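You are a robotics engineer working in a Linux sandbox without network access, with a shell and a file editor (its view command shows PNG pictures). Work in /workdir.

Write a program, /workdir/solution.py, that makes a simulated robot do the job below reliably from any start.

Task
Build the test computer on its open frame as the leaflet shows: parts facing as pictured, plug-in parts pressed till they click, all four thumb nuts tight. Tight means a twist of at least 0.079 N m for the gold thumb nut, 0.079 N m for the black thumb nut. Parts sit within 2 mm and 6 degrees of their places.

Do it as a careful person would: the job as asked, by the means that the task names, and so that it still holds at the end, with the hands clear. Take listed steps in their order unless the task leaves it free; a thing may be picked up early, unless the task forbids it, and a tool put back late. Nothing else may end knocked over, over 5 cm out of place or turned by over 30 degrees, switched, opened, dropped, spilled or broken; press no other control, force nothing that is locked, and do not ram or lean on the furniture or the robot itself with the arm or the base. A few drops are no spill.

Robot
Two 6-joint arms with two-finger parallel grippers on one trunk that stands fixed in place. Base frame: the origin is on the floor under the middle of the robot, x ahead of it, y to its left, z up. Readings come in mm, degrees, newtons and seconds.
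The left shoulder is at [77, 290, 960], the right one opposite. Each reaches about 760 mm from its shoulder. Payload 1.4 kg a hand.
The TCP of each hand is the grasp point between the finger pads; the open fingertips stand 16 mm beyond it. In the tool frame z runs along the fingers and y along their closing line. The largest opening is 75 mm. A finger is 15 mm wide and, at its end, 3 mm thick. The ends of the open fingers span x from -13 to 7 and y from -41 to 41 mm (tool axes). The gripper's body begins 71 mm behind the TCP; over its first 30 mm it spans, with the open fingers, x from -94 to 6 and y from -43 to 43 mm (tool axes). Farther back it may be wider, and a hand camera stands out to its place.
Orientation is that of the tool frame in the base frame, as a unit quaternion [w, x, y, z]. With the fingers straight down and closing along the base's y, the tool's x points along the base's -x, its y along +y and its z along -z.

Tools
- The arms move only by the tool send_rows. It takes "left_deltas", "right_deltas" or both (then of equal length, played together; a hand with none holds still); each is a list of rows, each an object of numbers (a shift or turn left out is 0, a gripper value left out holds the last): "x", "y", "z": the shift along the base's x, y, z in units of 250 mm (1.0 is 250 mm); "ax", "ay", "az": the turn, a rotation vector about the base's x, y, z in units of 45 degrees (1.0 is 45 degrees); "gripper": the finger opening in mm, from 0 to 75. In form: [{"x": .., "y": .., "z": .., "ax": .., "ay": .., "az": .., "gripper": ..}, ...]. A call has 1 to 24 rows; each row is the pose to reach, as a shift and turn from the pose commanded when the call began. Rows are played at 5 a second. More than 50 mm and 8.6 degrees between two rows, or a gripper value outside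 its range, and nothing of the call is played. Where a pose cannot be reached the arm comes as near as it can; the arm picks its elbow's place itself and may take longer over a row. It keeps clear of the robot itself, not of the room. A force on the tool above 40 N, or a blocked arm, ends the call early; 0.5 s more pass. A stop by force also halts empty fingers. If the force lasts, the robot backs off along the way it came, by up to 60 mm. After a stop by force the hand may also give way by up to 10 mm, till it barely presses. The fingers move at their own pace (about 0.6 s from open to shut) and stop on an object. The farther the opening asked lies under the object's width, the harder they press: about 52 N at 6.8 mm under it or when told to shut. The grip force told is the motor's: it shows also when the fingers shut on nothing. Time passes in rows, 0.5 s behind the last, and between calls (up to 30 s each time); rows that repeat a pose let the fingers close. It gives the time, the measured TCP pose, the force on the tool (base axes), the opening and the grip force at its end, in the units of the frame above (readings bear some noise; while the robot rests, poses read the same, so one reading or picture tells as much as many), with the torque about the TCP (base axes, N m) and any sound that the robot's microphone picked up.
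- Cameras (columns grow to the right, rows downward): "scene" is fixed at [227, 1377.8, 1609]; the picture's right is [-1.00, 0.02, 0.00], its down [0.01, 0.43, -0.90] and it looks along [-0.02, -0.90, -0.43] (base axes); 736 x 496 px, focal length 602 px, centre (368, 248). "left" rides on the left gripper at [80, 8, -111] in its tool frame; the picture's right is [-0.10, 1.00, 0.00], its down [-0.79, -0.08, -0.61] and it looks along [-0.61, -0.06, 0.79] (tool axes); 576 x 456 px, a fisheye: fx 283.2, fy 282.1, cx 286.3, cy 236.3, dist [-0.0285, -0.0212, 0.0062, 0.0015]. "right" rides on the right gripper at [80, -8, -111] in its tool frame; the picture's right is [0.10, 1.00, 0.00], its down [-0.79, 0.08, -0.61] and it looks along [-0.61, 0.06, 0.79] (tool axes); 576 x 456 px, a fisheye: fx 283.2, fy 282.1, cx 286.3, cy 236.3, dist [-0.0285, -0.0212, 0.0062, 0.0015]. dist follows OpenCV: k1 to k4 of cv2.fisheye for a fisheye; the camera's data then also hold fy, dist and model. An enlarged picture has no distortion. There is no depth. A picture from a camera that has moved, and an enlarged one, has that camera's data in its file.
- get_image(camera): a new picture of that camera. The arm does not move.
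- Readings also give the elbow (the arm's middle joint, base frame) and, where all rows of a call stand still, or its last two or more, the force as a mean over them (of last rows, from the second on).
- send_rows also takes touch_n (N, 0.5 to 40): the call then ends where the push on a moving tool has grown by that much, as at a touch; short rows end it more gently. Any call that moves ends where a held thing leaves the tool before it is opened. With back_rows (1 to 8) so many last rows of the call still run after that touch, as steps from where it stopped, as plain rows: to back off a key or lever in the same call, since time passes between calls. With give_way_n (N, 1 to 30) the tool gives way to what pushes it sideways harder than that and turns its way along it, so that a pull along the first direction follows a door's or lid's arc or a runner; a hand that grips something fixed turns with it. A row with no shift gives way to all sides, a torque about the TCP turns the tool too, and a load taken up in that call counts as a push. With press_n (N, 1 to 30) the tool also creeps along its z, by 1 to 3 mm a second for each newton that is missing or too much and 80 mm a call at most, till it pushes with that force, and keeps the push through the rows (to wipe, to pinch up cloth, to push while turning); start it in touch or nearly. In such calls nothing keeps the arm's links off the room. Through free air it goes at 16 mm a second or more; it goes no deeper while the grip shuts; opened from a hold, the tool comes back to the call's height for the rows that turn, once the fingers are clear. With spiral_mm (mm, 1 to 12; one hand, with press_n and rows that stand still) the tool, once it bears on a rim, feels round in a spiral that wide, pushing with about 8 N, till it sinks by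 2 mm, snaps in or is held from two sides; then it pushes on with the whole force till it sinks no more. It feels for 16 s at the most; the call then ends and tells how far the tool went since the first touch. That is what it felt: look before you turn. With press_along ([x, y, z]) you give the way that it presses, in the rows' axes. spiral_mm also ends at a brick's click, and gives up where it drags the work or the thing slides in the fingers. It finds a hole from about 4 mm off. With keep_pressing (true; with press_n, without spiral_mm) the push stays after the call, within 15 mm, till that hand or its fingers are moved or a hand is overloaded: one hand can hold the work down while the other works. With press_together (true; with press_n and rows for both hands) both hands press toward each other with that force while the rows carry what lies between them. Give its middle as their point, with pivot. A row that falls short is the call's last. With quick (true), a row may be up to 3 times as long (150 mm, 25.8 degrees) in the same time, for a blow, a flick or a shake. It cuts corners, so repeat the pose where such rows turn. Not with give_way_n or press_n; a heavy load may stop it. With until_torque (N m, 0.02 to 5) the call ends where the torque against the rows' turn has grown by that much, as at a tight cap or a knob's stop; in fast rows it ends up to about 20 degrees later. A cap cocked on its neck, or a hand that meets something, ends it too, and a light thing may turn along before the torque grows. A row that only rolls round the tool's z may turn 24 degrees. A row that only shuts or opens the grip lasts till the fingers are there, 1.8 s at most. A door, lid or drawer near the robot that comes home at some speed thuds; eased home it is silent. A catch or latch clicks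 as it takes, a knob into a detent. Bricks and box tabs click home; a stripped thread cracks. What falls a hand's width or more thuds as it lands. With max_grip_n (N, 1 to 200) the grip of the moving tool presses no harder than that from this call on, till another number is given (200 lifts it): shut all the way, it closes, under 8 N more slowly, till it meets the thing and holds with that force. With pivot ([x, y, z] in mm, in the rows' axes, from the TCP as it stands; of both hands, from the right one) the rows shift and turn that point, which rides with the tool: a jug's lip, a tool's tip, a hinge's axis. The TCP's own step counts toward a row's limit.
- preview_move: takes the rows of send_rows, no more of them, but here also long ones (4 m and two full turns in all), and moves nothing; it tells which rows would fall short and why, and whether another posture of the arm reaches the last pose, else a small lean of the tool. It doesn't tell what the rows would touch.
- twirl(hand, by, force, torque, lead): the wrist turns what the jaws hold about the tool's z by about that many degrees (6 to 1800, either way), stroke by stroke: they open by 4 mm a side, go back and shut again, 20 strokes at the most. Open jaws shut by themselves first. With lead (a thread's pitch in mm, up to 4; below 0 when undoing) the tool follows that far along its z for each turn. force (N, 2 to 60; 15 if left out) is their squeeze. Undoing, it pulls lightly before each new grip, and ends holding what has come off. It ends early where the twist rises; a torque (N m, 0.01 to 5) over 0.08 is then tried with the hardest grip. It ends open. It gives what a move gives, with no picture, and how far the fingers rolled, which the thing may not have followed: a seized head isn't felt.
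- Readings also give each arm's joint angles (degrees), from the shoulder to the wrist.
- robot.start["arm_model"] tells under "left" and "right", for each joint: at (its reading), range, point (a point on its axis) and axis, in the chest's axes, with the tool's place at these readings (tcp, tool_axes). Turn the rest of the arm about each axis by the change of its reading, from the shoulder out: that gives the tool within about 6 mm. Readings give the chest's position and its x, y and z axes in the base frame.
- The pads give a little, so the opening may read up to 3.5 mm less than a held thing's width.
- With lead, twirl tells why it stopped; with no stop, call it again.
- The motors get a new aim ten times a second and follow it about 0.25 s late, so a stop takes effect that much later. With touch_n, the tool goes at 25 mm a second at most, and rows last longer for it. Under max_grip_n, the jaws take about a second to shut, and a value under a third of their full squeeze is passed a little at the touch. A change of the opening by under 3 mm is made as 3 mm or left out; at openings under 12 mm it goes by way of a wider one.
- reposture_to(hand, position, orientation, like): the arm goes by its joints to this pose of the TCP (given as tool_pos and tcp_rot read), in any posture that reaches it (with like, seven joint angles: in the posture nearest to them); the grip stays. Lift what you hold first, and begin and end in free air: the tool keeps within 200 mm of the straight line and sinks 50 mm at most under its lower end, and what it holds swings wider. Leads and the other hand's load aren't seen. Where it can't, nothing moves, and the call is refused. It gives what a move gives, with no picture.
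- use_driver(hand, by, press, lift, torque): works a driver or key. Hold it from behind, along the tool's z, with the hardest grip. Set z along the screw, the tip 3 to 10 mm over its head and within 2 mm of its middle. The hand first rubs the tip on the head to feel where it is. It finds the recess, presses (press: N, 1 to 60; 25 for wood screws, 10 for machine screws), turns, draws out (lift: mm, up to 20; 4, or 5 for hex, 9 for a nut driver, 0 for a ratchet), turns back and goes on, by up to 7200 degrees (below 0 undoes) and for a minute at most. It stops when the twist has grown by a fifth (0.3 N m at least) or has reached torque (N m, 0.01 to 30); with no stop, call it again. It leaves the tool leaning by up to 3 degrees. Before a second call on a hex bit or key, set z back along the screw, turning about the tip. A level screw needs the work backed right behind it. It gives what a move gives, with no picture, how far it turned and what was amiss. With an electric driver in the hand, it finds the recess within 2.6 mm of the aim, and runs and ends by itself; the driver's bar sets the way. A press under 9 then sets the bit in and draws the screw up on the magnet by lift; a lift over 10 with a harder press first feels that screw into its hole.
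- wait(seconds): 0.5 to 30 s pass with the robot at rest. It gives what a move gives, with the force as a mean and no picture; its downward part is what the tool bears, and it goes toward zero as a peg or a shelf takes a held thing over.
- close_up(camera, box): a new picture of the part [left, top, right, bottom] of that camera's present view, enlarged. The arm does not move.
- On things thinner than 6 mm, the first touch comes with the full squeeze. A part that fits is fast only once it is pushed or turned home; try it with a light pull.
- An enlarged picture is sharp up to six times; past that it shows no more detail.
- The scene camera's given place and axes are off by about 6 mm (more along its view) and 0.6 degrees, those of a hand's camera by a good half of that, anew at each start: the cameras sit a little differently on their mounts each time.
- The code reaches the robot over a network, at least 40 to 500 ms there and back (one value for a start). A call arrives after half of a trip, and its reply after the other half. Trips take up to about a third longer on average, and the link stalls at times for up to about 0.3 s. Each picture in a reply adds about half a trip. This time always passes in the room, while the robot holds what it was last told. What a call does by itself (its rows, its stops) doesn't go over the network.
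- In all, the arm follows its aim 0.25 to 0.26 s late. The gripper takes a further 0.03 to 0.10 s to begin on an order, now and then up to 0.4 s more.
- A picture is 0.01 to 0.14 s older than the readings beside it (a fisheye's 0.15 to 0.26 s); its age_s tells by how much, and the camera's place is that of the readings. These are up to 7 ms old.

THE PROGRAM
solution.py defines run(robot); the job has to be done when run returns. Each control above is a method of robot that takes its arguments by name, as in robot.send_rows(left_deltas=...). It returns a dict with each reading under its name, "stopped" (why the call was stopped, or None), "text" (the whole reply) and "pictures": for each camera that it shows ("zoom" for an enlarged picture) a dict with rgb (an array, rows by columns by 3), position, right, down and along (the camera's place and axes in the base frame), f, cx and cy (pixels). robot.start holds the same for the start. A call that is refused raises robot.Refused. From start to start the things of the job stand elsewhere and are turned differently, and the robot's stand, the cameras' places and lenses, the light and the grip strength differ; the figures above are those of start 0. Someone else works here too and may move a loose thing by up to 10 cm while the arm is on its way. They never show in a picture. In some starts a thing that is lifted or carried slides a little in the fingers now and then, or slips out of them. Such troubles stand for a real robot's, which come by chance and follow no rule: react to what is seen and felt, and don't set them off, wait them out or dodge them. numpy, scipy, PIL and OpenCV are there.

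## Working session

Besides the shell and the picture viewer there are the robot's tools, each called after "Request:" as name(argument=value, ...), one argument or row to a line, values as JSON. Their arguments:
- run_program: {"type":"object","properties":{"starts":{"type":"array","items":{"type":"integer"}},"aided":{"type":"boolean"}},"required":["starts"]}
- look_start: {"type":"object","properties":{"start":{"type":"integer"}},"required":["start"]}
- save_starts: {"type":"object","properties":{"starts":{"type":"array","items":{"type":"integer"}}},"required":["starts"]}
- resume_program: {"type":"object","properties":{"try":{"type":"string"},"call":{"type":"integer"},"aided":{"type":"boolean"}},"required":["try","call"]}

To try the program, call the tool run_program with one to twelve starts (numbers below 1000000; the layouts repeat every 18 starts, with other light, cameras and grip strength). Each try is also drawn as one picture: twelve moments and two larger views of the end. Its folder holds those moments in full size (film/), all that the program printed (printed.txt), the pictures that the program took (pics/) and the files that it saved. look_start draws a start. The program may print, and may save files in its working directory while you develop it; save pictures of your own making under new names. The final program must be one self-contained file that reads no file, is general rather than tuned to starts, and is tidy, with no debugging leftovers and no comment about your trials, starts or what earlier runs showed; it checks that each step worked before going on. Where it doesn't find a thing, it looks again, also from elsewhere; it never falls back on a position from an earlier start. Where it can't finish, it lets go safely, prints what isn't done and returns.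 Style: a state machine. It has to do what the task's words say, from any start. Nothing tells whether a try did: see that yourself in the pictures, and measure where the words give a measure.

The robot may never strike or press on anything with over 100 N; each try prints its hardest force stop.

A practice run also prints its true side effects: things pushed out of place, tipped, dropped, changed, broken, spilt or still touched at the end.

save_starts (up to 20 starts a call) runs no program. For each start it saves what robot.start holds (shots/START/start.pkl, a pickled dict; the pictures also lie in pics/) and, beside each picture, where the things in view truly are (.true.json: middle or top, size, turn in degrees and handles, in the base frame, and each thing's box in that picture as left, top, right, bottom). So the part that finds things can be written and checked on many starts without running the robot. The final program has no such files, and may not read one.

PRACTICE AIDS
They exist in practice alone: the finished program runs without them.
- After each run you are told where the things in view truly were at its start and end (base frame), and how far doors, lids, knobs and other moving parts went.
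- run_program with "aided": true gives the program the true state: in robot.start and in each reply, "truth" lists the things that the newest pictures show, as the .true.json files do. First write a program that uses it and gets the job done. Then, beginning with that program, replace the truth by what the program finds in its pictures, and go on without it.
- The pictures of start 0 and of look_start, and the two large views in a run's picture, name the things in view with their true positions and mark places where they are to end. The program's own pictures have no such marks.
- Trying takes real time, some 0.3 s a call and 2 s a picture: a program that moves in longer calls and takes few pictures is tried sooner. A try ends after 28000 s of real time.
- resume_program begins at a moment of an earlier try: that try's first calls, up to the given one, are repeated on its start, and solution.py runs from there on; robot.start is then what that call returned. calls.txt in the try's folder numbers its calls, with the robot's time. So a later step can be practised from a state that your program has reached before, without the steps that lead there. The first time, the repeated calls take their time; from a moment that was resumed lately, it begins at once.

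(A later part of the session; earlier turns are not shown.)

```bash
cd /workdir && sed -n 405,432p src/h_plan.py && cat src/d_parts.py
```

```text
            if np.isfinite(start + value).any():
                break
        return [("put_down", spots, standing, rooms), ("hand_over", meetings, holding, partners)]

    def prod(self, thing, attempt):
        """The arm, the tool's pose on a standing part and the opening for pressing on its top."""
        size, crown = np.ptp(thing.shape.corners, axis=0)[:2], thing.kind.crown
        along, across = np.eye(3)[np.argsort(-size)]
        tips, touches = SHUT_TIPS, []
        tilts = [np.eye(3), *(turn(axis * angle) for axis in (along, across) for angle in range(-40, 41, 10) if angle)]
        for tilt, closing in itertools.product(tilts, (along, -along, across, -across)):
            axes = tilt @ np.c_[np.cross(closing, -UP), closing, -UP]
            touching = tips[tips @ axes[2] < (tips @ axes[2]).min() + 0.1]
            spread = size.max() > 40 and abs(axes[:, 1] @ along) > 0.999
            wobble = (size.min() < 20 < size.max() / 2) * (12.5 - np.ptp(touching @ axes.T @ across)) * (0.2 + 0.1 * norm(crown[:2]))
            touches.append((pose(crown - axes @ touching.mean(0), axes), 0.35 * size.max() * spread, wobble))
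        touches = Grasps(*zip(*touches))
        costs = self.standing_costs(touches, raised(thing.pose, 5.0)[None], self.scene.relief(), 3.0)[0][0] + touches.costs
        if not np.isfinite(costs).any():
            raise Trouble(f"the top of the {thing.name} is out of reach")
        for side, index in np.argwhere(np.isfinite(costs)):
            arm, frame = self.arms[side], touches.frames[index]
            strength = arm.strength(arm.calibration.exact(thing.pose @ frame), apply(inverse(frame), crown))
            costs[side, index] += max(36.0 + 4 * attempt - strength, 0.0) * (0.3 + 0.3 * attempt)
        side, index = np.unravel_index(costs.argmin(), costs.shape)
        return self.arms[side], touches.frames[index], touches.widths[index]

    def vantage(self, arm, thing):


# --------------------------------------------------------------------- kinds

class Pinch:
    """Two opposite faces for the fingers: their middle, the direction across them and their measures."""

    def __init__(self, middle, across, width, length, height, bites=(7.0, 13.0, 22.0), up=UP):
        self.middle, self.across, self.width = np.array(middle, float), np.array(across, float), width
        self.face = np.array([np.cross(up, across), up], float)
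        self.size, self.bites = np.array([length, height], float), bites


class Mark:
    """A telling colour of a shape, where it is and about how much of it shows."""

    def __init__(self, shape, colour):
        marked = [solid for solid in shape.solids if np.abs(solid.colour - colour).max() < 25]
        areas = np.array([ConvexHull(solid.corners).area for solid in marked])
        self.colour, self.patch = colour, min(areas.sum() / 4, 1.5 * shape.radius ** 2)
        self.at = marked[areas.argmax()].corners.mean(0) if areas.max() > 0.4 * areas.sum() else shape.middle


class Kind:
    """A sort of thing: its shape, telling colours, weight in newtons, how often it repeats round z and where to press it."""

    def __init__(self, shape, colours, weight, pinches=(), repeats=1, centre=None, rests=None, crown=(0, 0), bored=False):
        self.shape, self.weight, self.pinches, self.repeats, self.bored = shape, weight, pinches, repeats, bored
        self.marks = [Mark(shape, colour) for colour in np.reshape(colours, (-1, 3)).astype(float)]
        self.centre = shape.middle if centre is None else np.array(centre, float)
        self.rests = rests or self.find_rests()
        above = np.array([(*crown, 150.0)]) + [(x, y, 0) for x in (-3, 0, 3) for y in (-3, 0, 3)]
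        self.crown = np.array([*crown, 150 - min(150, *(shape.cast(point, -UP[None])[0][0] for point in above))])

    def skin(self):
        """Points on its outside, for checking that it is carried clear."""
        hull = ConvexHull(self.shape.corners)
        sides = self.shape.corners[np.vstack([hull.simplices[:, :2], hull.simplices[:, 1:], hull.simplices[:, ::2]])]
        points = np.vstack([self.shape.corners[hull.vertices], points_along(sides, 6.0)[0]])
        return points[spaced(points, range(len(points)), 9.0, 400)]

    def stands(self):
        """The poses in which it may be left. A small thing may also be left leaning, to fall onto its foot."""
        turns = [pose(axes=rz(angle)) for angle in range(0, 360, 360 // min(self.repeats, 4))]
        stands = [rest @ each for rest in self.rests for each in ([pose()] if rest[2, 2] > 0.99 else turns) if rest[2, 2] > -0.9]
        leaning = [pose(axes=turn(21.0 * rz(angle)[:, 0])) for angle in range(0, 360, 90) if self.shape.radius < 20]
        return stands, [raised(frame, -apply(frame, self.shape.corners)[:, 2].min()) for frame in leaning]

    def find_rests(self):
        """The poses in which it lies firmly on a level top, upright ones first."""
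        hull = ConvexHull(self.shape.corners)
        rests, seen = [], []
        for plane in sorted(hull.equations, key=lambda plane: plane[2]):
            down = plane[:3]
            key = np.r_[down[2], math.hypot(*down[:2]) * np.exp(1j * self.repeats * math.atan2(down[1], down[0]))]
            if any(np.abs(key - other).max() < 0.1 for other in seen):
                continue
            hinge = np.cross(down, -UP) if abs(down[2]) < 0.9999 else np.array([1.0, 0.0, 0.0])
            rest = pose(axes=turn(unit(hinge) * math.degrees(math.acos(np.clip(-down[2], -1, 1)))))
            centre, corners = apply(rest, self.centre), apply(rest, self.shape.corners)
            floor = corners[:, 2].min()
            foot = cv2.convexHull(corners[corners[:, 2] < floor + 0.1, :2].astype(np.float32))
            if cv2.pointPolygonTest(foot, tuple(centre[:2]), True) > 0.09 * (centre[2] - floor):
                seen.append(key)
                rests.append(shifted(rest, (-centre[0], -centre[1], -floor)))
        return rests


ALONG_X, ALONG_Y = (1, 0, 0), (0, 1, 0)


def square_pinches(width, zs):
    return [Pinch((0, 0, sum(zs) / 2), across, width, width, zs[1] - zs[0]) for across in (ALONG_X, ALONG_Y)]


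def nut_kind(colour):
    pinches = [Pinch((0, 0, 6.8), rz(angle)[:, 0], 13.5, 13.5, 13.5, (7.0, 10.0)) for angle in range(0, 180, 15)]
    return Kind(nut_model(colour), colour, 0.1, pinches, 16, bored=True)


def catalogue():
    spacers = [Pinch((x, y, PLATE_TOP + 5), rz(angle)[:, 0], 8.5, 9, 10, (7.5,)) for x, y in STUDS for angle in (0, 60, 120)]
    cooler = [Pinch((0, 0, 70.6), ALONG_X, 35.8, 79.8, 70.3), *square_pinches(37, (0, 13)),
              *(Pinch((0, y, 70.6), UP, 70.3, 50, 35.8, (9.0, 13.0), ALONG_X) for y in (-6, 0, 6)),
              *(Pinch((x, side * 41.8, 39), ALONG_Y, 3, 26, 14, (10.0, 12.0)) for x in (-28, -30, -32) for side in (1, -1))]
    card = [Pinch((-11, 7.5, 41), ALONG_Y, 16.7, 109, 50), Pinch((-11, 8.3, 41.1), UP, 49.8, 50, 15, (11.0,), ALONG_Y),
            Pinch((0, 0, 34), UP, 68, 50, 3.4, (6.2,), ALONG_Y)]
    processor = [*(Pinch((0, 0, 2.3), across, 40, 26, 4.7, (4.0,)) for across in (ALONG_X, ALONG_Y)),
                 Pinch((0, 0, 2.35), UP, 4.7, 37, 37, (11.0,), ALONG_X)]
    contact_frame = [Pinch((0, 0, 3.5), ALONG_X, 54, 50, 7, (6.0, 8.0)),
                     *(Pinch((0, side * 45, 3.5), ALONG_X, 18, 12, 7, (6.0, 8.0)) for side in (1, -1)),
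                     *(Pinch((side * 23, 0, 3.5), UP, 7, 50, 8, (9.0,), ALONG_X) for side in (1, -1))]
    return {
        "frame": Kind(frame_model(), (60, 61, 61), 24.0, spacers),
        "mainboard": Kind(board_model(), GREEN, 3.4, [Pinch((-53.5, 0, 3.5), ALONG_X, 27.3, 50, 7, (6.0,))], centre=(15, 0, 5)),
        "gold nut": nut_kind(GOLD),
        "black nut": nut_kind(BLACK),
        "processor": Kind(processor_model(), (SILVER, GREEN, SCARLET), 0.3, processor),
        "contact frame": Kind(contact_frame_model(), RED, 0.3, contact_frame, 2),
        "heat sink": Kind(heat_sink_model(), (34, 57, 96), 0.1, square_pinches(20, (0, 17.9)), 4, (0, 0, 7)),
        "power module": Kind(power_model(), ((175, 148, 50), GREY), 0.3, [Pinch((-8, 0.2, 24), ALONG_Y, 8.1, 30, 25),
                                                                          Pinch((0, 0, 5.5), ALONG_X, 50, 8, 11, (6.5,))]),
        "memory": Kind(memory_model(), (94, 72, 140), 0.3, [Pinch((0, 0, 20), ALONG_X, 7, 129, 24),
                                                            Pinch((0, 0, 16.4), UP, 32.8, 50, 6.8, (5.8,), ALONG_X)]),
        "cooler": Kind(cooler_model(), (COPPER, BLACK), 2.5, cooler, centre=(-3, 0, 52)),
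        "fan": Kind(fan_model(), (46, 48, 48), 0.8, [Pinch((0, 0, 0), ALONG_X, 25, 80, 80)],
                    rests=[pose((0, 0, 40)), *(pose((0, 0, 12.5), ry(angle)) for angle in (90, -90))]),
        "button": Kind(button_model(), BLACK, 0.1, square_pinches(16, (0.8, 17.1)), 4),
        "drive": Kind(drive_model(), (70, 126, 130), 0.6, [Pinch((0, 0, 50), ALONG_Y, 7, 70, 100),
                                                           Pinch((0, 0, 40), ALONG_X, 70, 7, 50, (6.0,))]),
        "card": Kind(card_model(), ((128, 60, 62), BLACK), 1.5, card, crown=(0, 9.5)),
    }
```

```bash
cd /workdir && ls runs/055_start45 | head -20; grep -n "" runs/055_start45/printed.txt | tail -150 | grep -v "measure\|match" | cut -c1-220 | head -120
```

```text
calls.txt
ck0000.pkl
ck0000.txt
ck0071.pkl
ck0071.txt
ck0085.pkl
ck0085.txt
ck0094.pkl
ck0094.txt
ck0103.pkl
ck0103.txt
ck0111.pkl
ck0111.txt
ck0130.pkl
ck0130.txt
ck0143.pkl
ck0143.txt
ck0158.pkl
ck0158.txt
ck0167.pkl
1040:gripped 16.5 16.7
1041:choose card deliver right 121.01 26.1 [ 0.07  0.86 -0.5 ] [584.21  55.84 762.97]
1042:== checkpoint 1258 deliver card t=3285 real=5492
1043:witness [ 36.15  25.74  95.27  36.57 103.67  32.45]
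1044:swinging [ 0.02 -0.5   1.08 -0.74  0.01  0.26]
1045:329 meas frame         ok  q0.57 s0.57 c0.57 n145 su1.2 tw[ 1.1  0.2  0.9  0.2 -0.3  0.1] @[491.1  79.9 741.4]
1046:330 meas card          ok  q0.69 s0.69 c0.70 n167 su1.1 tw[-0.1 -0.7  0.   1.2  0.3  0.3] @[583.5  54.5 782. ]
1047:331 meas frame         ok  q0.65 s0.60 c0.70 n141 su1.1 tw[-0.4  0.9  0.4  0.1  0.   0.1] @[489.3  80.5 740.8]
1048:332 meas card          ok  q0.77 s0.85 c0.71 n153 su1.7 tw[ 0.3  2.  -1.5 -0.9 -0.1  0.2] @[583.8  56.  780.4]
1049:swinging [-0.01 -0.46  0.95 -0.74  0.03  0.23]
1050:333 meas frame         ok  q0.54 s0.55 c0.53 n153 su1.0 tw[-0.1  0.1 -0.4 -0.   0.  -0. ] @[489.5  79.6 740.1]
1051:334 meas card          ok  q0.68 s0.64 c0.71 n171 su0.8 tw[-0.1 -0.2  0.   0.1  0.1 -0.1] @[585.2  56.5 775. ]
1052:335 meas frame         ok  q0.64 s0.60 c0.68 n146 su0.7 tw[-0.2 -0.1  0.1 -0.  -0.  -0. ] @[489.4  79.5 740.6]
1053:336 meas card          ok  q0.75 s0.84 c0.67 n145 su0.3 tw[ 0.  -0.1  0.3  0.3 -0.1  0. ] @[585.2  56.6 775.3]
1054:hover [-0.8   0.97] 12.19 12.41 [-0.13 -0.13  0.28 -0.04 -0.42 -0.01]
1055:hover [-0.05  0.48] 7.84 8.54 [-0.08 -1.16  1.78 -1.19 -0.31  0.05]
1056:lower [-1.59  0.43] [7.91 8.45] [-0.3 -1.  -1.4] 
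1057:bear 4.0 [1.63 1.14] [0.74 2.22] [0.8 0.6 0.3] 
1058:lower [-0.34  1.53] [2.56 2.7 ] [ 1.8  0.5 -1.3] 
1059:bear 6.0 [0.17 0.79] [-0.57  0.35] [-0.5 -0.5  4.6] 
1060:bear 12.0 [1.96 0.66] [-3.73 -1.64] [ 1.5  0.  10.2] 
1061:bear 12.62 [ 2.07 -0.7 ] [-4.36 -1.98] [ 0.8  0.5 11.1] 
1062:== checkpoint 1280 check card t=3345 real=5649
1063:swinging [ 0.01 -0.83  1.7  -1.12 -0.02  0.2 ]
1064:337 meas frame         ok  q0.50 s0.49 c0.50 n117 su1.4 tw[ 0.9  0.7  0.2  0.1 -0.2  0.1] @[490.7  80.4 740.6]
1065:338 meas card*         ok  q0.74 s0.74 c0.73 n145 su1.4 tw[ 3.2 -2.2 -2.2 -3.5  6.3  0.3] @[583.2  51.5 764.8]
1066:339 meas frame         ok  q0.60 s0.58 c0.62 n157 su0.8 tw[-0.1 -0.  -0.   0.  -0.   0. ] @[489.6  79.6 740.5]
1067:340 meas card*         ok  q0.64 s0.74 c0.56 n247 su1.1 tw[ 1.7  2.6  0.6  2.4 -0.8  0.3] @[585.5  55.7 765.1]
1068:inspect [0.3  1.75] 0.88 3.26
1069:== checkpoint 1284 press card t=3347 real=5660
1070:341 meas frame         ok  q0.58 s0.57 c0.59 n184 su1.3 tw[0.3 0.5 0.2 0.  0.  0.2] @[490.   80.2 740.7]
1071:342 meas card          ok  q0.43 s0.52 c0.36 n525 su1.9 tw[-0.8  0.1  0.1 -0.3  0.4 -1. ] @[584.4  55.8 765.3]
1072:press [-1.35  0.12 -8.98] [-0.31  1.47 -2.05] [0.42 0.34 0.08] [ 0.6 -0.7  7.7] 
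1074:== checkpoint 1300 check card t=3399 real=5763
1075:343 meas frame         ok  q0.61 s0.61 c0.60 n167 su3.1 tw[-1.4 -1.9 -0.4 -0.2  0.2 -0.3] @[488.1  77.6 740.1]
1076:344 meas card          ok  q0.43 s0.50 c0.36 n347 su1.8 tw[ 4.5 -0.3 -1.8  0.1  6.5  0.2] @[584.5  55.8 765.1]
1077:inspect [0.13 0.34] 1.74 2.5
1078:== checkpoint 1302 press card t=3400 real=5770
1079:345 meas frame         ok  q0.55 s0.54 c0.57 n177 su0.3 tw[-0.   0.1  0.2  0.  -0.  -0. ] @[489.7  79.6 740.7]
1080:346 meas card          ok  q0.47 s0.53 c0.41 n537 su1.5 tw[ 0.   0.5 -0.6 -0.3  0.1 -0.1] @[584.4  56.2 764.6]
1081:press [-1.36  0.12 -9.04] [ 1.12  0.32 -2.25] [ 0.05 -0.28  0.12] [3.3 0.  9.5] 
1083:== checkpoint 1315 check card t=3439 real=5862
1084:347 meas frame         ok  q0.60 s0.59 c0.61 n163 su1.5 tw[-0.8 -0.9 -0.1 -0.1  0.1 -0.1] @[488.7  78.5 740.4]
1085:348 meas card          ok  q0.46 s0.55 c0.39 n346 su2.0 tw[ 4.9  0.1 -2.7  0.1  7.  -0.2] @[584.6  56.  764.3]
1086:inspect [-0.11  0.36] 0.99 1.92
1087:== checkpoint 1317 press card t=3441 real=5867
1088:349 meas frame         ok  q0.56 s0.56 c0.56 n178 su0.6 tw[-0.2  0.2  0.3 -0.   0.   0. ] @[489.5  79.6 740.8]
1089:350 meas card          ok  q0.47 s0.53 c0.42 n534 su0.7 tw[-0.2  0.1 -0.  -0.  -0.1  0.1] @[584.3  56.1 764.4]
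1090:press [-1.35  0.12 -8.96] [-0.17  0.5  -2.21] [0.2  0.02 0.21] [1.1 0.  8. ] 
1092:press [-1.08  0.1  -7.17] [-11.18   3.03   1.16] [ 0.76  2.43 -0.52] [0.5 1.  5.3] 
1094:== checkpoint 1333 check card t=3485 real=5975
1095:351 meas frame         ok  q0.55 s0.54 c0.56 n165 su1.1 tw[-0.6  0.1  0.6 -0.   0.1 -0.1] @[488.9  79.5 741.1]
1096:352 meas card          ok  q0.48 s0.55 c0.42 n530 su2.0 tw[ 4.4 -0.2 -1.7 -0.2  6.8 -0.2] @[584.1  55.6 765.3]
1097:inspect [ 0.23 -0.16] 1.53 2.88
1098:== checkpoint 1335 press card t=3487 real=5982
1099:353 meas frame         ok  q0.58 s0.57 c0.59 n182 su1.6 tw[0.4 0.7 0.2 0.  0.  0.2] @[490.   80.2 740.7]
1100:354 meas card          ok  q0.47 s0.55 c0.40 n564 su0.6 tw[ 0.  -0.  -0.3 -0.1  0.2  0. ] @[584.1  55.7 765. ]
1101:press [-1.35  0.12 -9.  ] [-0.61 -0.17 -2.25] [ 0.15  0.11 -0.02] [ 2.1 -1.   8.1] 
1103:press [-1.08  0.1  -7.2 ] [-10.14   2.34   1.11] [ 0.83  2.42 -0.21] [-0.9 -1.5  6.7] 
1105:== checkpoint 1352 check card t=3534 real=6104
1106:355 meas frame         ok  q0.54 s0.54 c0.54 n155 su0.7 tw[-0.7 -0.3  0.1 -0.   0.1 -0.1] @[488.9  79.2 740.6]
1107:356 meas card          ok  q0.47 s0.53 c0.42 n534 su1.8 tw[ 4.5  0.2 -2.1 -0.3  6.6 -0. ] @[584.4  56.  764.8]
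1108:inspect [0.01 0.11] 1.17 2.61
1109:== checkpoint 1354 press card t=3536 real=6111
1110:357 meas frame         ok  q0.57 s0.55 c0.59 n176 su0.9 tw[ 0.1  0.3  0.3  0.  -0.   0.1] @[489.8  79.8 740.9]
1111:358 meas card          ok  q0.47 s0.53 c0.42 n535 su1.2 tw[-0.1  0.3 -0.3 -0.1 -0.   0. ] @[584.3  56.3 764.5]
1112:press [-1.35  0.12 -8.99] [-0.29 -0.06 -2.24] [0.13 0.26 0.07] [ 2.4 -0.5  9. ] 
1114:press [-1.08  0.1  -7.2 ] [-9.24  2.64  1.15] [ 0.45  2.7  -0.26] [0.3 0.  4.7] 
1116:== checkpoint 1370 check card t=3578 real=6223
1117:359 meas frame         ok  q0.55 s0.54 c0.57 n163 su0.7 tw[-0.2  0.1  0.4  0.   0.  -0.1] @[489.4  79.6 740.9]
1118:360 meas card          ok  q0.49 s0.54 c0.45 n531 su1.9 tw[ 4.   0.8 -1.9 -1.2  6.1 -0.1] @[584.2  56.  765. ]
1119:inspect [ 0.07 -0.02] 0.61 3.3
1120:== checkpoint 1372 press card t=3580 real=6228
1121:361 meas frame         ok  q0.55 s0.55 c0.54 n169 su0.7 tw[ 0.  -0.1  0.4 -0.   0.   0.1] @[489.6  79.3 740.9]
1122:362 meas card          ok  q0.48 s0.54 c0.43 n525 su0.4 tw[ 0.   0.  -0.3  0.   0.1 -0. ] @[584.2  56.1 764.7]
1123:press [-1.36  0.12 -9.02] [ 0.65  2.01 -2.36] [0.21 0.13 0.46] [ 1.7 -1.5  8.1] 
1125:press [-1.09  0.1  -7.22] [-9.27  4.33  1.34] [ 0.66  2.61 -0.11] [ 1.3 -1.1  5.1] 
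1127:== checkpoint 1387 check card t=3620 real=6313
1128:363 meas frame         ok  q0.54 s0.51 c0.57 n166 su0.8 tw[-0.1  0.6  0.3  0.1  0.  -0.1] @[489.5  80.2 740.8]
1129:364 meas card          ok  q0.47 s0.54 c0.41 n534 su1.9 tw[ 4.1  0.4 -1.9 -0.9  6.3 -0.2] @[584.2  56.  765. ]
1130:inspect [ 0.1  -0.12] 0.82 3.1
1131:Trouble in 'check': the card does not sit right
1132:== checkpoint 1389 recover card t=3622 real=6319
1133:choose card pick right 161.67 22.1 [ 0.05  0.96 -0.28] [584.22  56.04 764.99]
1134:== checkpoint 1390 pick card t=3627 real=6330
1135:swinging [-0.01 -0.28  0.57 -0.49 -0.01  0.28]
1136:365 meas card          ok  q0.71 s0.75 c0.66 n107 su0.9 tw[ 0.4 -0.7  0.9 -0.  -0.  -0.1] @[584.6  55.3 765.9]
1137:swinging [-0.03 -0.28  0.68 -0.69  0.02  0.32]
1138:366 meas card          ok  q0.66 s0.71 c0.61 n120 su1.2 tw[ 0.5 -0.8  0.4 -0.  -0.1 -0.4] @[584.8  54.8 765.6]
1139:close_on miss [ 0.02 -2.5   1.95]
1140:close_on miss [-0.52 -2.17  1.97]
1141:close_on miss [-1.38 -2.9   1.18]
1142:close_on miss [ 0.81 -2.57  1.13]
1143:close_on miss [-0.8  -2.86  1.01]
1144:close_on miss [-0.8  -2.6   0.59]
1145:gripped 16.5 16.7
1146:choose card hand_over left 147.86 32.7 [ 0.46 -0.62 -0.64] [455.88 -17.25 984.22]
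1147:== checkpoint 1406 hand_over card t=3670 real=6410
1148:367 meas card          ok  q0.79 s0.77 c0.81 n168 su1.0 tw[ 0.1 -0.  -0.4 -0.8 -0.3  0.4] @[454.2 -15.7 977.3]
1149:368 meas card          ok  q0.57 s0.59 c0.55 n389 su1.7 tw[-0.3  0.1 -1.  -0.1  0.7  0.7] @[453.8 -15.6 976.4]
1150:369 meas card          ok  q0.55 s0.65 c0.47 n266 su0.8 tw[ 0.1  0.4  0.4 -0.  -0.2  0.1] @[453.7 -15.4 976.9]
1151:close_on miss [-0.06 -0.53  0.9 ]
1152:gripped 16.5 16.7
1153:choose card hand_over right 135.34 32.7 [-0.1   0.68 -0.72] [393.84  12.49 958.96]
1154:== checkpoint 1420 hand_over card t=3711 real=6473
1155:370 meas card          ok  q0.49 s0.54 c0.44 n234 su0.9 tw[ 0.2  0.4 -0.5  0.5 -0.2  0.3] @[394.2  10.5 959.1]
1156:371 meas card          ok  q0.85 s0.85 c0.85 n122 su1.2 tw[-1.5  0.3  0.  -0.5  0.2 -0.4] @[392.9  10.8 958.7]
1157:372 meas card          ok  q0.71 s0.69 c0.74 n173 su1.4 tw[-0.2  1.4 -0.1  0.7  0.  -0.1] @[393.5  12.  959.1]
1158:close_on miss [-4.96  0.41  3.63]
1159:close_on miss [-5.23  1.12  5.  ]
1160:close_on miss [-4.73  1.11  4.78]
1161:close_on miss [-4.82  1.45  4.25]
1162:close_on miss [-3.94  2.2   3.24]
1163:close_on miss [-2.09  1.76  5.  ]
1164:close_on miss [-3.7   2.48  4.09]
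1165:gripped 16.5 16.7
1166:choose card deliver right 121.24 26.1 [ 0.06  0.86 -0.5 ] [584.24  55.96 763.08]
1167:== checkpoint 1439 deliver card t=3765 real=6554
1168:witness [ 36.04  25.63  95.09  36.86 103.61  32.35]
1169:swinging [ 0.01 -0.46  1.19 -0.95 -0.08  0.3 ]
```

```bash
cd /workdir && cat dev/go.py dev/harness.py dev/ck.py q.sh; sed -n 1095,1135p runs/055_start45/calls.txt | cut -c1-250
```

```text
OPT={}
import re
def start_number():
    m=re.search(r'start(\d+)',os.getcwd()); print('cwd',os.getcwd()); return int(m.group(1)) if m else -1
DROPS={}; RNG=np.random.default_rng(5); JOB=[None]
_carry=Skills.carry_to
def _carry_to(K,arm,thing,seat):
    if thing.name not in DROPS: return _carry(K,arm,thing,seat)
    if DROPS[thing.name]>0:
        DROPS[thing.name]-=1; K.make_way(arm)
        q=within_range(arm.calibration.exact(K.place(seat)@pose((0,0,seat.rim+16))@inverse(thing.local)))
        rows=arm.timed(arm.commands(K.planner.way(arm,q)),30.); k=RNG.integers(1,max(2,int(.6*len(rows))))
        arm.play(rows[:k]); p=thing.middle
        arm.play(rows[k:k+2]+rows[k+1:k+2],min(75.,arm.opening+14)); arm.goal=arm.posture.q.copy()
        raise Trouble('DROP %s at %s'%(thing.name,p.round()))
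    if not OPT.get('only') or thing.name=='mainboard': return _carry(K,arm,thing,seat)
    job=JOB[0]; print('RECOVERED',thing.name); job.steps[:]=[s for s in job.steps if s.name!=thing.name]
    job.troubles,job.searches,job.coaxings,job.shunned=-1,0,0,[]
    K.lay_down(arm); raise Trouble('next')
Skills.carry_to=_carry_to
ALL={'mainboard':1,'gold nut':2,'processor':2,'contact frame':2,'heat sink':2,'black nut':1,'power module':1,'memory':2,'cooler':1,'fan':1,'button':1,'drive':2,'card':2}
def run(robot):
    start_number()
    if 'at' in OPT:
        robot,job=restore(robot,*(which(robot,OPT['at']) if isinstance(OPT['at'],list) else OPT['at'])); fresh(job)
        if 'state' in OPT: job.state=OPT['state']
        if 'prep' in OPT: OPT['prep'](job)
    else:
        robot=Proxy(robot); job=Job(robot)
    JOB[0]=job
    if 'per' in OPT:
        job.advance(); OPT.update(OPT['per'](job.scene.bench.pose[:2,3],job.scene.computer))
    DROPS.update(OPT.get('drops',{}))
    drive(robot,job,until=OPT.get('until'),stop_on_trouble=OPT.get('stop',False),skip=OPT.get('skip',()),patience=OPT.get('patience',99),cap=OPT.get('cap',5400))
import io, sys, types
class Proxy:
    def __init__(s,robot,n=0): s.t=0; s.text=robot.start.get('text',''); s._r=robot; s.n=n; s.start=robot.start; s.Refused=robot.Refused
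    def __getattr__(s,name):
        if name.startswith('_'): raise AttributeError(name)
        f=getattr(s._r,name)
        def g(**k):
            s.n+=1; r=f(**k); s.t=r.get('t',s.t); s.text=r.get('text','')
            h=[l for l in r.get('text','').splitlines() if l.startswith('heard')]
            if h or r.get('stopped') or 'out of reach' in r.get('text',''): print('   #%d %s %s %s'%(s.n,name,h,r.get('stopped')),[l for l in r['text'].splitlines() if 'reach' in l or 'body' in l])
            return r
        return g
G=globals()
class Pk(pickle.Pickler):
    def persistent_id(s,o):
        if isinstance(o,Proxy): return 'robot'
        if isinstance(o,type) and G.get(o.__name__) is o and o.__module__==G['__name__']: return 'class:'+o.__name__
        if 'Kind' in G and isinstance(o,Kind) and getattr(o,'key',None): return 'kind:'+o.key
        if isinstance(o,np.ndarray) and o.size>200000: return 'none'
        if isinstance(o,Relief): return 'none'
class Up(pickle.Unpickler):
    def persistent_load(s,p):
        if p=='robot': return s.robot
        if p=='none': return None
        if p.startswith('kind:'): return s.kinds[p[5:]]
        return G[p[6:]]
def save(robot,obj,tag=''):
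    for n,k in obj.scene.kinds.items(): k.key=n
    with open('ck%04d.pkl'%robot.n,'wb') as f: Pk(f).dump((obj,TR['n']))
    open('ck%04d.txt'%robot.n,'w').write(robot.text)
    print('== checkpoint',robot.n,tag)
def restore(robot,run,call):
    robot=Proxy(robot,call)
    u=Up(open(glob.glob('/workdir/runs/%s*/ck%04d.pkl'%(run,call))[0],'rb')); u.robot=robot; u.kinds=catalogue()
    obj,TR['n']=u.load()
    obj.scene.__dict__.pop('bare',None); obj.scene.bench.shape=joined([(obj.scene.mat,pose()),*trays()])
    for t in obj.scene.things:
        if getattr(t,'last',None) is not None and t.last.ndim==1: t.last=pose(t.last)
    for o,d in [(obj,dict(failed=None,start_afresh=False,hand=None,lookouts=20,coaxings=0,set_aside=[]))]+[(t,dict(last=None)) for t in obj.scene.things]+EXTRA(obj):
        for k,v in d.items(): o.__dict__.setdefault(k,v)
    for t in obj.scene.things:
        if t is not obj.scene.computer: t.shape=t.kind.shape
    return robot,obj
import glob
def where(scene):
    for t in scene.things: print('  %-14s'%t.name,None if t.local is None else ((t.middle-scene.bench.pose[:3,3]).round(1).tolist(),round(heading(t.pose)),round(lean(t.pose))),t.seen)
def rel(K,thing,local):
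    d=inverse(K.scene.computer.pose@local)@thing.pose; return 'rel %s %s'%(d[:3,3].round(2),turn_of(d).round(1))
def snap(K,A,points,margin=20):
    v=K.scene.zoom(A,points,margin); TR['n']+=1; cv2.imwrite('m%03d.jpg'%TR['n'],np.clip(v.rgb,0,255).astype(np.uint8)[::-1,::-1,::-1]); print('snap',TR['n'])

def drive(robot,job,until=None,stop_on_trouble=True,skip=(),patience=99,cap=4200):
    """runs the state machine with checkpoints"""
    t0=time.time()
    while job.state is not None:
        st=job.state
        if st=='choose' and job.troubles>=patience and job.steps:
            s=job.steps.pop(0); print('!!!! GIVING UP',s.name); job.troubles,job.searches,job.coaxings,job.shunned,job.start_afresh=0,0,0,[],True
            if s.name=='cooler': job.steps.pop(0)
        while job.state=='choose' and job.steps and job.steps[0].name in skip: job.steps.pop(0)
        if st not in('choose',): save(robot,job,'%s %s t=%.0f real=%.0f'%(st,job.thing and job.thing.name,robot.t,time.time()-t0))
        if until and until(job): return
        if time.time()-t0>cap: print('!!!! TIME CAP'); return
        if st=='recover' and stop_on_trouble: return
        job.advance()
    print('END calls',robot.n,'t',robot.t,'real %.0f cpu %.0f'%(time.time()-t0,time.process_time()))
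def fresh(job,keep=False):
    """new step definitions for a restored job"""
    new=seats(job.scene.computer); n=len(job.steps); 
    new=new[len(new)-n:]
    if n and job.goal is job.steps[0]:
        new[0].local=job.goal.local; new[0].__dict__.update({k:v for k,v in job.goal.__dict__.items() if k in('fast','snug')}); job.goal=new[0]
    job.steps=new

def EXTRA(job): return [(a,dict(watching=False,clicked=False)) for a in job.arms]+[(s,dict(hardest=0.,turned=0.)) for s in job.steps]
def which(robot,options):
    """the (run, call) among some that this resumed start is"""
    best=None
    for run,call in options:
        lines=open(glob.glob('/workdir/runs/%s*/calls.txt'%run)[0]).read().splitlines()
        t=[float(l.split()[1]) for l in lines if l.split()[0]==str(call)]
        f=glob.glob('/workdir/runs/%s*/ck%04d.txt'%(run,call))
        if 't' in robot.start and t: d=abs(robot.start['t']-t[0])
        elif f:
            import difflib; d=1-difflib.SequenceMatcher(None,open(f[0]).read(),robot.start.get('text','')).ratio()
        else: d=50
        if best is None or d<best[0]: best=d,run,call
    print('resuming',best); return best[1:]
# offline checkpoint loading: exec(open('dev/ck.py').read()); job=ck('037',171)
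import glob,sys,pickle
exec(''.join(open(f).read() for f in sorted(glob.glob('/workdir/src/*.py'))))
exec(open('/workdir/dev/trace.py').read()); exec(open('/workdir/dev/harness.py').read()); TR['dir']='/tmp'
class _R: start={}; Refused=type('Refused',(Exception,),{})
def ck(run,call): return restore(_R(),run,call)[1]
exec(open('/workdir/dev/tools.py').read())
import json
def loadpic(run,name):
    d=json.load(open('/workdir/runs/%s/pics/%s.json'%(run,name))); d['rgb']=np.array(Image.open('/workdir/runs/%s/pics/%s.png'%(run,name)).convert('RGB')); return d
def pics(run): return sorted((os.path.basename(f)[:-5] for f in glob.glob('/workdir/runs/%s/pics/*.json'%run) if 'true' not in f),key=lambda n:int(n.split('_')[0]))
#!/bin/bash
for r in $@; do echo "#### $r  (swinging $(grep -c swinging runs/$r/printed.txt))"; grep -E "^Trouble|GIVING|^coax|Not |^dragged|^shoved|^drawn|^tipped|heard: (pop|thud|crack)|checkpoint.*(accept|shed|search|press|refit) |TIME CAP|^END|Error|^hole.* 0\.[0-6][0-9]* [-0-9.]*$" runs/$r/printed.txt | sed 's/; the commanded pose is now the measured one//; s/== checkpoint //; s/ real=[0-9]*//' | awk '{k=$2" "$3" "$4; if($2=="search"){n++; next}; if(n){printf "(%d searches) ",n; n=0}; if($2=="accept"||$2=="press"||$2=="refit") printf "%s; ", $0; else print "\n  " $0}' | grep -v '^$' | cut -c1-420; echo; done
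1095 2854.6 s close_up
1096 2857.3 s send_rows
1097 2861.8 s send_rows
1098 2864.8 s send_rows
1099 2866.9 s send_rows
1100 2869.0 s send_rows
1101 2871.1 s send_rows
1102 2873.1 s send_rows
1103 2879.3 s send_rows
1104 2880.4 s reposture_to
1105 2882.0 s send_rows
1106 2884.5 s send_rows
1107 2886.3 s send_rows
1108 2886.6 s close_up
1109 2894.3 s send_rows
1110 2895.8 s send_rows
1111 2896.2 s close_up
1112 2899.1 s send_rows
1113 2903.6 s send_rows
1114 2906.6 s send_rows
1115 2908.7 s send_rows
1116 2910.8 s send_rows
1117 2912.8 s send_rows
1118 2915.0 s send_rows
1119 2921.2 s send_rows
1120 2922.3 s reposture_to
1121 2924.5 s send_rows
1122 2927.2 s send_rows
1123 2928.3 s reposture_to
1124 2929.9 s send_rows
1125 2932.4 s send_rows
1126 2934.3 s send_rows
1127 2934.7 s close_up
1128 2942.2 s send_rows
1129 2944.7 s send_rows
1130 2945.1 s close_up
1131 2948.0 s send_rows
1132 2952.6 s send_rows
1133 2954.7 s send_rows
1134 2956.8 s send_rows
1135 2958.8 s send_rows
```

```bash
cd /workdir && awk '/checkpoint 1074 /{f=1} f' runs/055_start45/printed.txt | grep -v " meas " | head -70 | cut -c1-230; grep -n "pull\|drawn" runs/055_start45/printed.txt | head; sed -n 459,512p src/h_plan.py
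```

```text
== checkpoint 1074 press card t=2792 real=4431
press [-1.35  0.12 -9.  ] [-0.13  1.42 -2.  ] [-0.04  0.37  0.29] [2.2 0.8 7.5] 
   #1087 send_rows [] stopped in row 24 (left hand): the arm was blocked (hand on something outside); the commanded pose is now the measured one []
== checkpoint 1090 check card t=2843 real=4520
inspect [-0.05  0.38] 0.85 2.56
== checkpoint 1092 press card t=2845 real=4527
press [-1.34  0.12 -8.94] [-0.84  1.06 -1.81] [0.09 0.35 0.1 ] [ 1.5 -0.5  7.7] 
   #1103 send_rows [] stopped in row 24 (left hand): the arm was blocked (hand on something outside); the commanded pose is now the measured one []
== checkpoint 1106 check card t=2884 real=4619
inspect [-0.22  0.42] 0.55 2.02
== checkpoint 1108 press card t=2886 real=4626
press [-1.34  0.12 -8.92] [-0.25  0.43 -1.95] [-0.1   0.22  0.21] [ 1.6 -0.7  7.5] 
   #1119 send_rows [] stopped in row 24 (left hand): the arm was blocked (hand on something outside); the commanded pose is now the measured one []
press [-1.07  0.1  -7.14] [-10.07   2.     0.82] [ 0.3   2.28 -0.58] [-0.8 -0.2  5.1] 
   #1122 send_rows [] stopped in row 8 (left hand): the arm was blocked (hand on something outside); the commanded pose is now the measured one []
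== checkpoint 1125 check card t=2932 real=4743
inspect [-0.04  0.09] 1.66 2.45
== checkpoint 1127 press card t=2934 real=4750
press [-1.35  0.13 -8.97] [ 0.84  0.79 -2.38] [0.11 0.01 0.31] [0.6 0.  8.5] 
   #1137 send_rows [] stopped in row 24 (left hand): the arm was blocked (hand on something outside); the commanded pose is now the measured one []
press [-1.08  0.1  -7.17] [-10.26   2.59   1.14] [ 0.71  2.41 -0.63] [ 0.5 -1.4  4.9] 
   #1140 send_rows [] stopped in row 9 (left hand): the arm was blocked (hand on something outside); the commanded pose is now the measured one []
== checkpoint 1143 check card t=2978 real=4852
inspect [ 0.2 -0. ] 0.53 3.55
== checkpoint 1145 press card t=2980 real=4860
press [-1.36  0.13 -9.04] [ 1.81  1.9  -2.67] [0.12 0.   0.57] [ 2.5 -1.1  8.4] 
   #1154 send_rows [] stopped in row 24 (left hand): the arm was blocked (hand on something outside); the commanded pose is now the measured one []
press [-1.09  0.1  -7.23] [-9.95  4.44  0.6 ] [ 0.62  2.32 -0.13] [-0.2  0.   5.1] 
   #1157 send_rows [] stopped in row 8 (left hand): the arm was blocked (hand on something outside); the commanded pose is now the measured one []
== checkpoint 1160 check card t=3022 real=4961
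inspect [0.21 0.02] 0.64 3.51
== checkpoint 1162 press card t=3023 real=4967
press [-1.35  0.12 -8.99] [-1.03  0.5  -2.19] [0.14 0.29 0.14] [ 3.7 -0.6  8.7] 
   #1171 send_rows [] stopped in row 24 (left hand): the arm was blocked (hand on something outside); the commanded pose is now the measured one []
press [-1.08  0.1  -7.19] [-10.55   2.56   1.01] [ 0.44  2.53 -0.24] [ 0.6 -0.5  4.4] 
   #1174 send_rows [] stopped in row 8 (left hand): the arm was blocked (hand on something outside); the commanded pose is now the measured one []
== checkpoint 1177 check card t=3064 real=5054
inspect [0.22 0.11] 0.83 3.66
Trouble in 'check': the card does not sit right
== checkpoint 1179 recover card t=3065 real=5060
choose card pick right 158.4 22.1 [ 0.05  0.96 -0.29] [584.34  55.88 765.19]
== checkpoint 1180 pick card t=3070 real=5074
swinging [-0.02 -0.43  0.9  -0.78 -0.03  0.3 ]
swinging [ 0.   -0.32  0.68 -0.83 -0.01  0.39]
close_on miss [-24.91  -3.73 -42.22]
swinging [-0.   -0.31  0.63 -0.57  0.    0.18]
close_on miss [-33.45  -8.48 -35.74]
swinging [-0.02 -0.38  0.86 -0.86 -0.    0.4 ]
close_on miss [-31.82  -8.88 -36.71]
Trouble in 'pick': the fingers do not get round the card
== checkpoint 1203 recover card t=3130 real=5221
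== checkpoint 1205 review card t=3136 real=5238
choose card pick right 161.62 22.1 [ 0.04  0.96 -0.27] [584.72  59.17 765.31]
== checkpoint 1209 pick card t=3145 real=5253
swinging [ 0.03 -0.4   0.86 -0.88  0.1   0.45]
swinging [ 0.01 -0.42  0.76 -0.48  0.06  0.1 ]
close_on miss [-1.82 -2.66  2.19]
close_on miss [-2.05 -1.08  1.58]
close_on miss [-3.78 -2.79  0.72]
close_on miss [-2.31 -2.49  0.37]
close_on miss [-1.44 -1.57 -0.49]
gripped 16.3 16.7
choose card hand_over left 147.69 32.7 [ 0.46 -0.62 -0.64] [455.88 -17.25 984.22]
== checkpoint 1224 hand_over card t=3186 real=5320
close_on miss [ 0.37 -2.24  0.64]
close_on miss [-0.9  -0.7   0.53]
gripped 16.5 16.7
choose card hand_over right 135.2 32.7 [-0.1   0.68 -0.72] [393.84  12.49 958.96]
== checkpoint 1239 hand_over card t=3231 real=5393
close_on miss [-3.59 -0.23  2.47]
138:pull (105.68446754711995, 10.990672729987923) left [-62.79 -16.82   0.  ] [ 70.75 -62.19  30.11]
149:drawn [-62.79 -16.82   0.  ] [-61.8  -14.73   3.19] (63.561777407074246, 0.8892109759994915) [10.2  2.8 -6.3] 8.4
152:pull (60.93197134121751, 2.832082194828905) left [-24.75  24.75   0.  ] [-78.  -58.   29.1]
158:drawn [-24.75  24.75   0.  ] [-25.92  26.     1.33] (36.678426538025775, 0.33990093193370174) [ 6.5 -6.2 -8.2] 8.1
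161:pull (36.230187932558685, 4.029239367864634) left [-50.   0.   0.] [ 74.62 -59.95  30.19]
168:drawn [-50.   0.   0.] [-53.93   6.48   2.25] (54.05523395752754, 2.1668527326087004) [ 9.6  1.8 -5.6] 8.4
    def berth(self):
        """Where the frame is handiest: between the trays, near the bench's edge, toward the left arm."""
        bench, frame = self.scene.bench.pose, self.scene.computer.pose
        square = rz(wrap(heading(bench) - heading(frame), 90)) @ frame[:3, :3]
        reach = np.abs(self.scene.computer.kind.shape.corners @ (bench[:3, :3].T @ square).T).max(0)
        x = max(BENCH_X[0] + reach[0] + 6.0, apply(inverse(bench), (430, 0, 0))[0])
        right, left = RACK_AT[1] + 120 + reach[1], -104 - reach[1]
        return pose(apply(bench, (x, max(left - 18.0, (left + right) / 2), 0)), square)

    @staticmethod
    def remoteness(frame, berth):
        away = (frame - berth)[:2, 3]
        return math.hypot(away[0], 0.6 * away[1]) + 1.2 * max(gap(frame, berth)[1] - 3.0, 0.0)

    def lane(self, berth, margin):
        """A block over the ground that the frame covers on its way."""
        corners = np.vstack([apply(frame, self.scene.computer.kind.shape.corners) for frame in (self.scene.computer.pose, berth)])
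        corners = np.vstack([corners[:, :2] + margin * rz(angle)[:2, 0] for angle in range(0, 360, 45)])
        return Shape([prism(corners[ConvexHull(corners).vertices], (BENCH_TOP - 10, BENCH_TOP + 200), None, sharp=False)])

    def reserved(self):
        """The strip beside the rack, if a flat fan is yet to be tipped up there."""
        strip = Shape([box((-130, 130), (-250, -100), (0, 100), None, pose(RACK_AT), sharp=False)])
        return [(strip, self.scene.bench.pose) for fan in self.scene.named("fan") if fan.local is not None and lean(fan.pose) > 60]

    def pull(self, berth):
        """The pull at a stud that brings the frame nearest to its berth, or None."""
        computer, relief = self.scene.computer, self.scene.relief(self.scene.computer)
        rim = sheet([(-103, -123, 0), (103, -123, 0), (103, 123, 0), (-103, 123, 0)], 4.0)
        feet = oblong((-94, 94), (-112, 112), 0)
        grasps = grasps_of(computer.kind)
        standing, _ = self.standing_costs(grasps, computer.pose[None], self.scene.relief())

        def distance(frame):
            return self.remoteness(frame, berth)

        pulls = []
        for stud, length, angle in itertools.product(STUDS, (15, 25, 35, 50, 65), range(0, 360, 15)):
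            shift = length * rz(angle)[:, 0]
            frames = towed(computer, apply(computer.pose, (*stud, 0)), shift)
            if (distance(frames[-1]) < distance(computer.pose) - 6 and relief.heights(placed(frames[1:], rim)).max() < BENCH_TOP + 1
                    and relief.heights(placed(frames, feet)).min() > BENCH_TOP - 1):
                own = np.linalg.norm(grasps.frames[:, :2, 3] - stud, axis=1) < 40
                ends = np.array([shifted(tool, shift) for tool in computer.pose @ grasps.frames])
                costs = standing[0] + grasps.costs + [np.where(own, self.reach_costs(arm, ends, relief), np.inf) for arm in self.arms]
                side, k = np.unravel_index(costs.argmin(), costs.shape)
                cost = distance(frames[-1]) + costs.min()
                pulls.append(Move("draw", self.arms[side], grasps.frames[k], grasps.widths[k], frames[-1], 22.0, cost, shift))
        return min((move for move in pulls if np.isfinite(move.cost)), key=lambda move: move.cost, default=None)

    # ---- ways through the air

    def lifted(self, arm, q, height, aside):
        """Joint positions on the way up to a height, as far as the joints allow, and out from beside the other hand."""
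```

```bash
cd /workdir && for r in 055_start52 054_start30 054_start19 052_start26 050_start25; do echo "### $r"; awk '/checkpoint.* deliver card/{f=1} f' runs/$r/printed.txt | grep -v " meas \|swinging" | head -50 | cut -c1-200; done
```

```text
### 055_start52
== checkpoint 1102 deliver card t=2647 real=4319
witness [ 12.69  17.02 105.35  43.76  67.05 -56.08]
hover [ 0.83 -0.77] 11.8 12.21 [ 0.11  0.2  -0.29  0.04  0.31  0.05]
hover [ 0.4  -0.52] 13.1 13.18 [-0.03  0.2  -0.14 -0.08 -0.11 -0.06]
lower [-0.27  0.19] [7.4 7.5] [-0.9  0.  -0.4] 
bear 4.0 [ 1.48 -0.8 ] [2.06 2.63] [ 0.4  0.1 -2.4] 
lower [ 0.43 -0.14] [1.9  1.97] [-0.4 -0.5  3. ] 
bear 6.0 [ 0.61 -0.87] [1.7  1.73] [0.8 0.  3.9] 
bear 12.0 [ 1.4  -0.69] [0.44 0.64] [ 1.4 -0.3  8.5] 
bear 18.0 [ 2.43 -1.22] [-0.42 -0.05] [-1.  -0.5 17.3] 
bear 23.0 [ 2.97 -1.69] [-1.67 -1.13] [-0.8  0.9 20.5] 
bear 27.0 [ 4.85 -4.08] [-3.94 -2.89] [-2.7  0.7 23.5] 
== checkpoint 1123 check card t=2698 real=4447
inspect [ 0.65 -0.52] 0.51 3.6
== checkpoint 1127 press card t=2699 real=4455
press [  0.04   2.   -13.86] [2.61 6.12 2.15] [ 0.72 -0.2   0.29] [-2.1 -1.3 13.3] 
press [  0.06   3.   -20.79] [ 2.61 13.32 -0.05] [ 2.16 -0.28  0.35] [-1.6 -1.9 19.5] 
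press [  0.08   3.85 -26.72] [ 1.63 12.81 -2.26] [ 2.41 -0.04  0.35] [ 0.2 -0.6 24.4] 
press [  0.09   4.42 -30.68] [ 0.86 12.9  -4.24] [2.33 0.04 0.35] [-0.2 -1.7 29.9] 
press [  0.09   4.46 -30.97] [ 0.48 12.5  -7.59] [2.12 0.45 0.35] [-0.6 -3.1 30. ] 
   #1145 send_rows [] stopped in row 7 (right hand): the arm was blocked (hand on something outside); the commanded pose is now the measured one []
press [  0.07   3.35 -23.23] [-1.59  9.79  0.77] [2.12 0.44 0.35] [-0.4 -1.3 20. ] 
leant [-7.  -7.7 27.1] 
== checkpoint 1151 check card t=2760 real=4604
inspect [-0.1  -0.32] 0.54 0.95
== checkpoint 1154 press card t=2761 real=4609
press [  0.04   1.99 -13.86] [-0.23  3.08  0.28] [0.82 0.03 0.43] [ 1.8 -0.2 14.2] 
press [  0.05   2.99 -20.79] [-0.5   3.76 -1.49] [0.83 0.19 0.42] [-1.1 -3.9 17.6] 
press [  0.07   3.85 -26.72] [-0.99  3.94 -2.81] [ 1.06 -0.07  0.42] [ 0.8 -2.8 25.6] 
   #1167 send_rows ['heard: snap'] None []
press [  0.08   4.42 -30.68] [-1.37  4.23 -4.78] [1.   0.34 0.41] [ 0.3 -2.5 29.7] heard: snap
== checkpoint 1169 check card t=2798 real=4696
inspect [-0.13 -0.43] -0.15 -0.1
== checkpoint 1172 accept card t=2800 real=4700
== checkpoint 1172 finish card t=2800 real=4701
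END calls 1173 t 2806.8 real 4706 cpu 342
### 054_start30
== checkpoint 851 deliver card t=1977 real=3179
witness None
hover [-0.06  0.77] 13.7 14.19 [ 0.16  0.05  0.66 -0.56  0.59  0.52]
lower [1.01 0.21] [8.95 9.11] [ 0.  -0.4 -0.7] 
bear 4.0 [-1.42  0.93] [0.52 2.64] [ 0.1 -0.3 -0.1] 
lower [ 1.38 -0.44] [2.04 2.12] [-0.8 -1.6  0.6] 
bear 6.0 [-0.63  0.46] [-0.37  0.13] [0.1 1.  4.9] 
bear 12.0 [-1.62 -0.79] [-3.01 -1.9 ] [ 0.6  0.8 10.4] 
bear 13.17 [-2.2  -1.42] [-4.15 -2.44] [ 0.3 -1.9 10.7] 
== checkpoint 866 check card t=2025 real=3270
inspect [-0.02 -0.3 ] 0.99 3.26
== checkpoint 869 press card t=2026 real=3274
press [ -0.32  -1.95 -13.86] [-0.64 -1.04  0.31] [-0.42  0.31  0.14] [ 2.6  1.  14.7] 
press [ -0.48  -2.92 -20.79] [-1.23 -1.43 -0.98] [-0.51  0.23 -0.02] [ 0.6  2.6 19.3] 
press [ -0.62  -3.76 -26.73] [-2.59 -1.32 -2.85] [-0.49  0.55 -0.03] [ 1.1  3.9 25.3] 
press [ -0.72  -4.31 -30.69] [-4.55 -1.   -6.81] [-0.39  0.94  0.04] [ 0.3  3.2 28.2] 
   #883 send_rows ['heard: snap'] None []
press [ -0.81  -4.87 -34.65] [-4.82 -1.39 -9.61] [-0.45  1.35 -0.04] [ 1.   4.8 33.1] heard: snap
== checkpoint 885 check card t=2068 real=3342
inspect [ 0.24 -0.57] -0.04 0.36
== checkpoint 887 accept card t=2069 real=3345
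== checkpoint 887 finish card t=2069 real=3345
END calls 888 t 2075.6 real 3350
### 054_start19
### 052_start26
== checkpoint 963 deliver card t=2214 real=3226
witness [ -2.34  27.49  92.41  53.35  64.8  -75.51]
hover [-1.33 -0.33] 10.36 10.94 [-0.05 -0.22  0.18 -0.3   0.26 -0.27]
hover [-0.53  0.43] 10.68 10.88 [-0.02 -0.2   0.15 -0.08  0.08 -0.24]
lower [ 0.14 -0.92] [5.41 5.63] [-1.  -0.5 -1.7] 
lower [ 1.1 -1. ] [1.73 1.75] [0.  0.  1.4] 
bear 6.0 [-0.31 -0.62] [0.1  0.13] [ 0.4 -0.5  2.9] 
bear 12.0 [-3.25 -2.31] [-3.32 -2.27] [-0.2  0.6  8.4] 
bear 14.27 [-4.34 -2.28] [-4.94 -3.35] [-0.6  0.3 11. ] 
== checkpoint 980 check card t=2260 real=3316
inspect [ 0.09 -0.59] 1.39 3.07
== checkpoint 983 press card t=2261 real=3324
press [ -0.01  -1.99 -13.86] [-0.8  -2.3   0.21] [-0.55  0.38 -0.03] [ 1.5  1.4 13.2] 
press [ -0.01  -2.99 -20.79] [-1.27 -2.69 -1.08] [-0.63  0.45 -0.03] [-2.4  3.5 19. ] 
press [ -0.01  -3.85 -26.72] [-2.24 -2.87 -3.16] [-0.55  0.69 -0.12] [ 0.1  3.2 26.3] 
   #996 send_rows ['heard: snap'] None []
press [ -0.02  -4.42 -30.68] [-3.41 -3.43 -6.05] [-0.71  1.   -0.12] [ 2.   2.3 30.4] heard: snap
== checkpoint 998 check card t=2298 real=3381
inspect [ 0.21 -0.6 ] -0.23 0.19
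== checkpoint 1000 accept card t=2299 real=3384
== checkpoint 1000 finish card t=2299 real=3384
END calls 1001 t 2305.5 real 3388
### 050_start25
== checkpoint 1160 deliver card t=2913 real=3766
witness [ 50.82  61.43  33.15  60.85  85.45 -10.23]
hover [ 1.32 -1.34] 13.39 13.57 [-0.13  0.11  0.2  -0.13  0.15 -0.15]
hover [1.09 0.79] 12.27 12.34 [ 0.08 -0.17  0.33 -0.11 -0.03  0.08]
hover [-0.6   0.27] 11.18 11.44 [-0.07 -0.13  0.04 -0.08 -0.17 -0.17]
lower [ 0.39 -0.22] [7.41 7.51] [ 0.   0.3 -0.9] 
bear 4.0 [-0.67 -0.22] [1.95 2.67] [ 0.8  0.9 -1.1] 
lower [ 0.24 -0.79] [1.85 2.14] [0.1 0.2 1.8] 
bear 6.0 [-0.4   0.55] [1.68 1.9 ] [-0.6 -0.2  3.5] 
bear 12.0 [-1.34  0.82] [0.33 0.88] [-0.1 -0.4  9.3] 
bear 18.0 [-2.16  0.43] [-0.91 -0.02] [ 0.7  0.3 15.1] 
bear 23.0 [-5.17  1.73] [-3.71 -1.81] [-0.9  0.2 18.6] 
bear 27.0 [-7.62  1.96] [-6.   -3.27] [ 0.6  0.  24.4] 
== checkpoint 1182 check card t=2964 real=3858
inspect [ 0.25 -0.56] 0.78 4.3
== checkpoint 1185 press card t=2965 real=3863
press 14.0 [-0.11 -1.33 -0.57] [-0.51  0.55 -0.13] [ 1.2  1.9 14.4] 
press 21.0 [-0.28 -1.71 -1.94] [-0.61  0.33 -0.2 ] [ 1.1  1.9 20.2] 
press 27.0 [-0.6  -2.49 -3.05] [-0.77  0.49 -0.19] [ 0.9  3.1 26.7] 
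press 31.0 [-1.88 -2.47 -5.47] [-0.76  0.98 -0.2 ] [ 0.2  4.3 29.3] 
   #1198 send_rows ['heard: snap'] None []
press 35.0 [-1.77 -2.57 -9.93] [-0.84  0.74 -0.19] [-1.8  4.1 32.3] heard: snap
== checkpoint 1200 check card t=3003 real=3910
inspect [ 0.59 -0.69] 0.09 0.88
== checkpoint 1202 finish card t=3005 real=3913
END calls 1203 t 3010.6 real 3916
```

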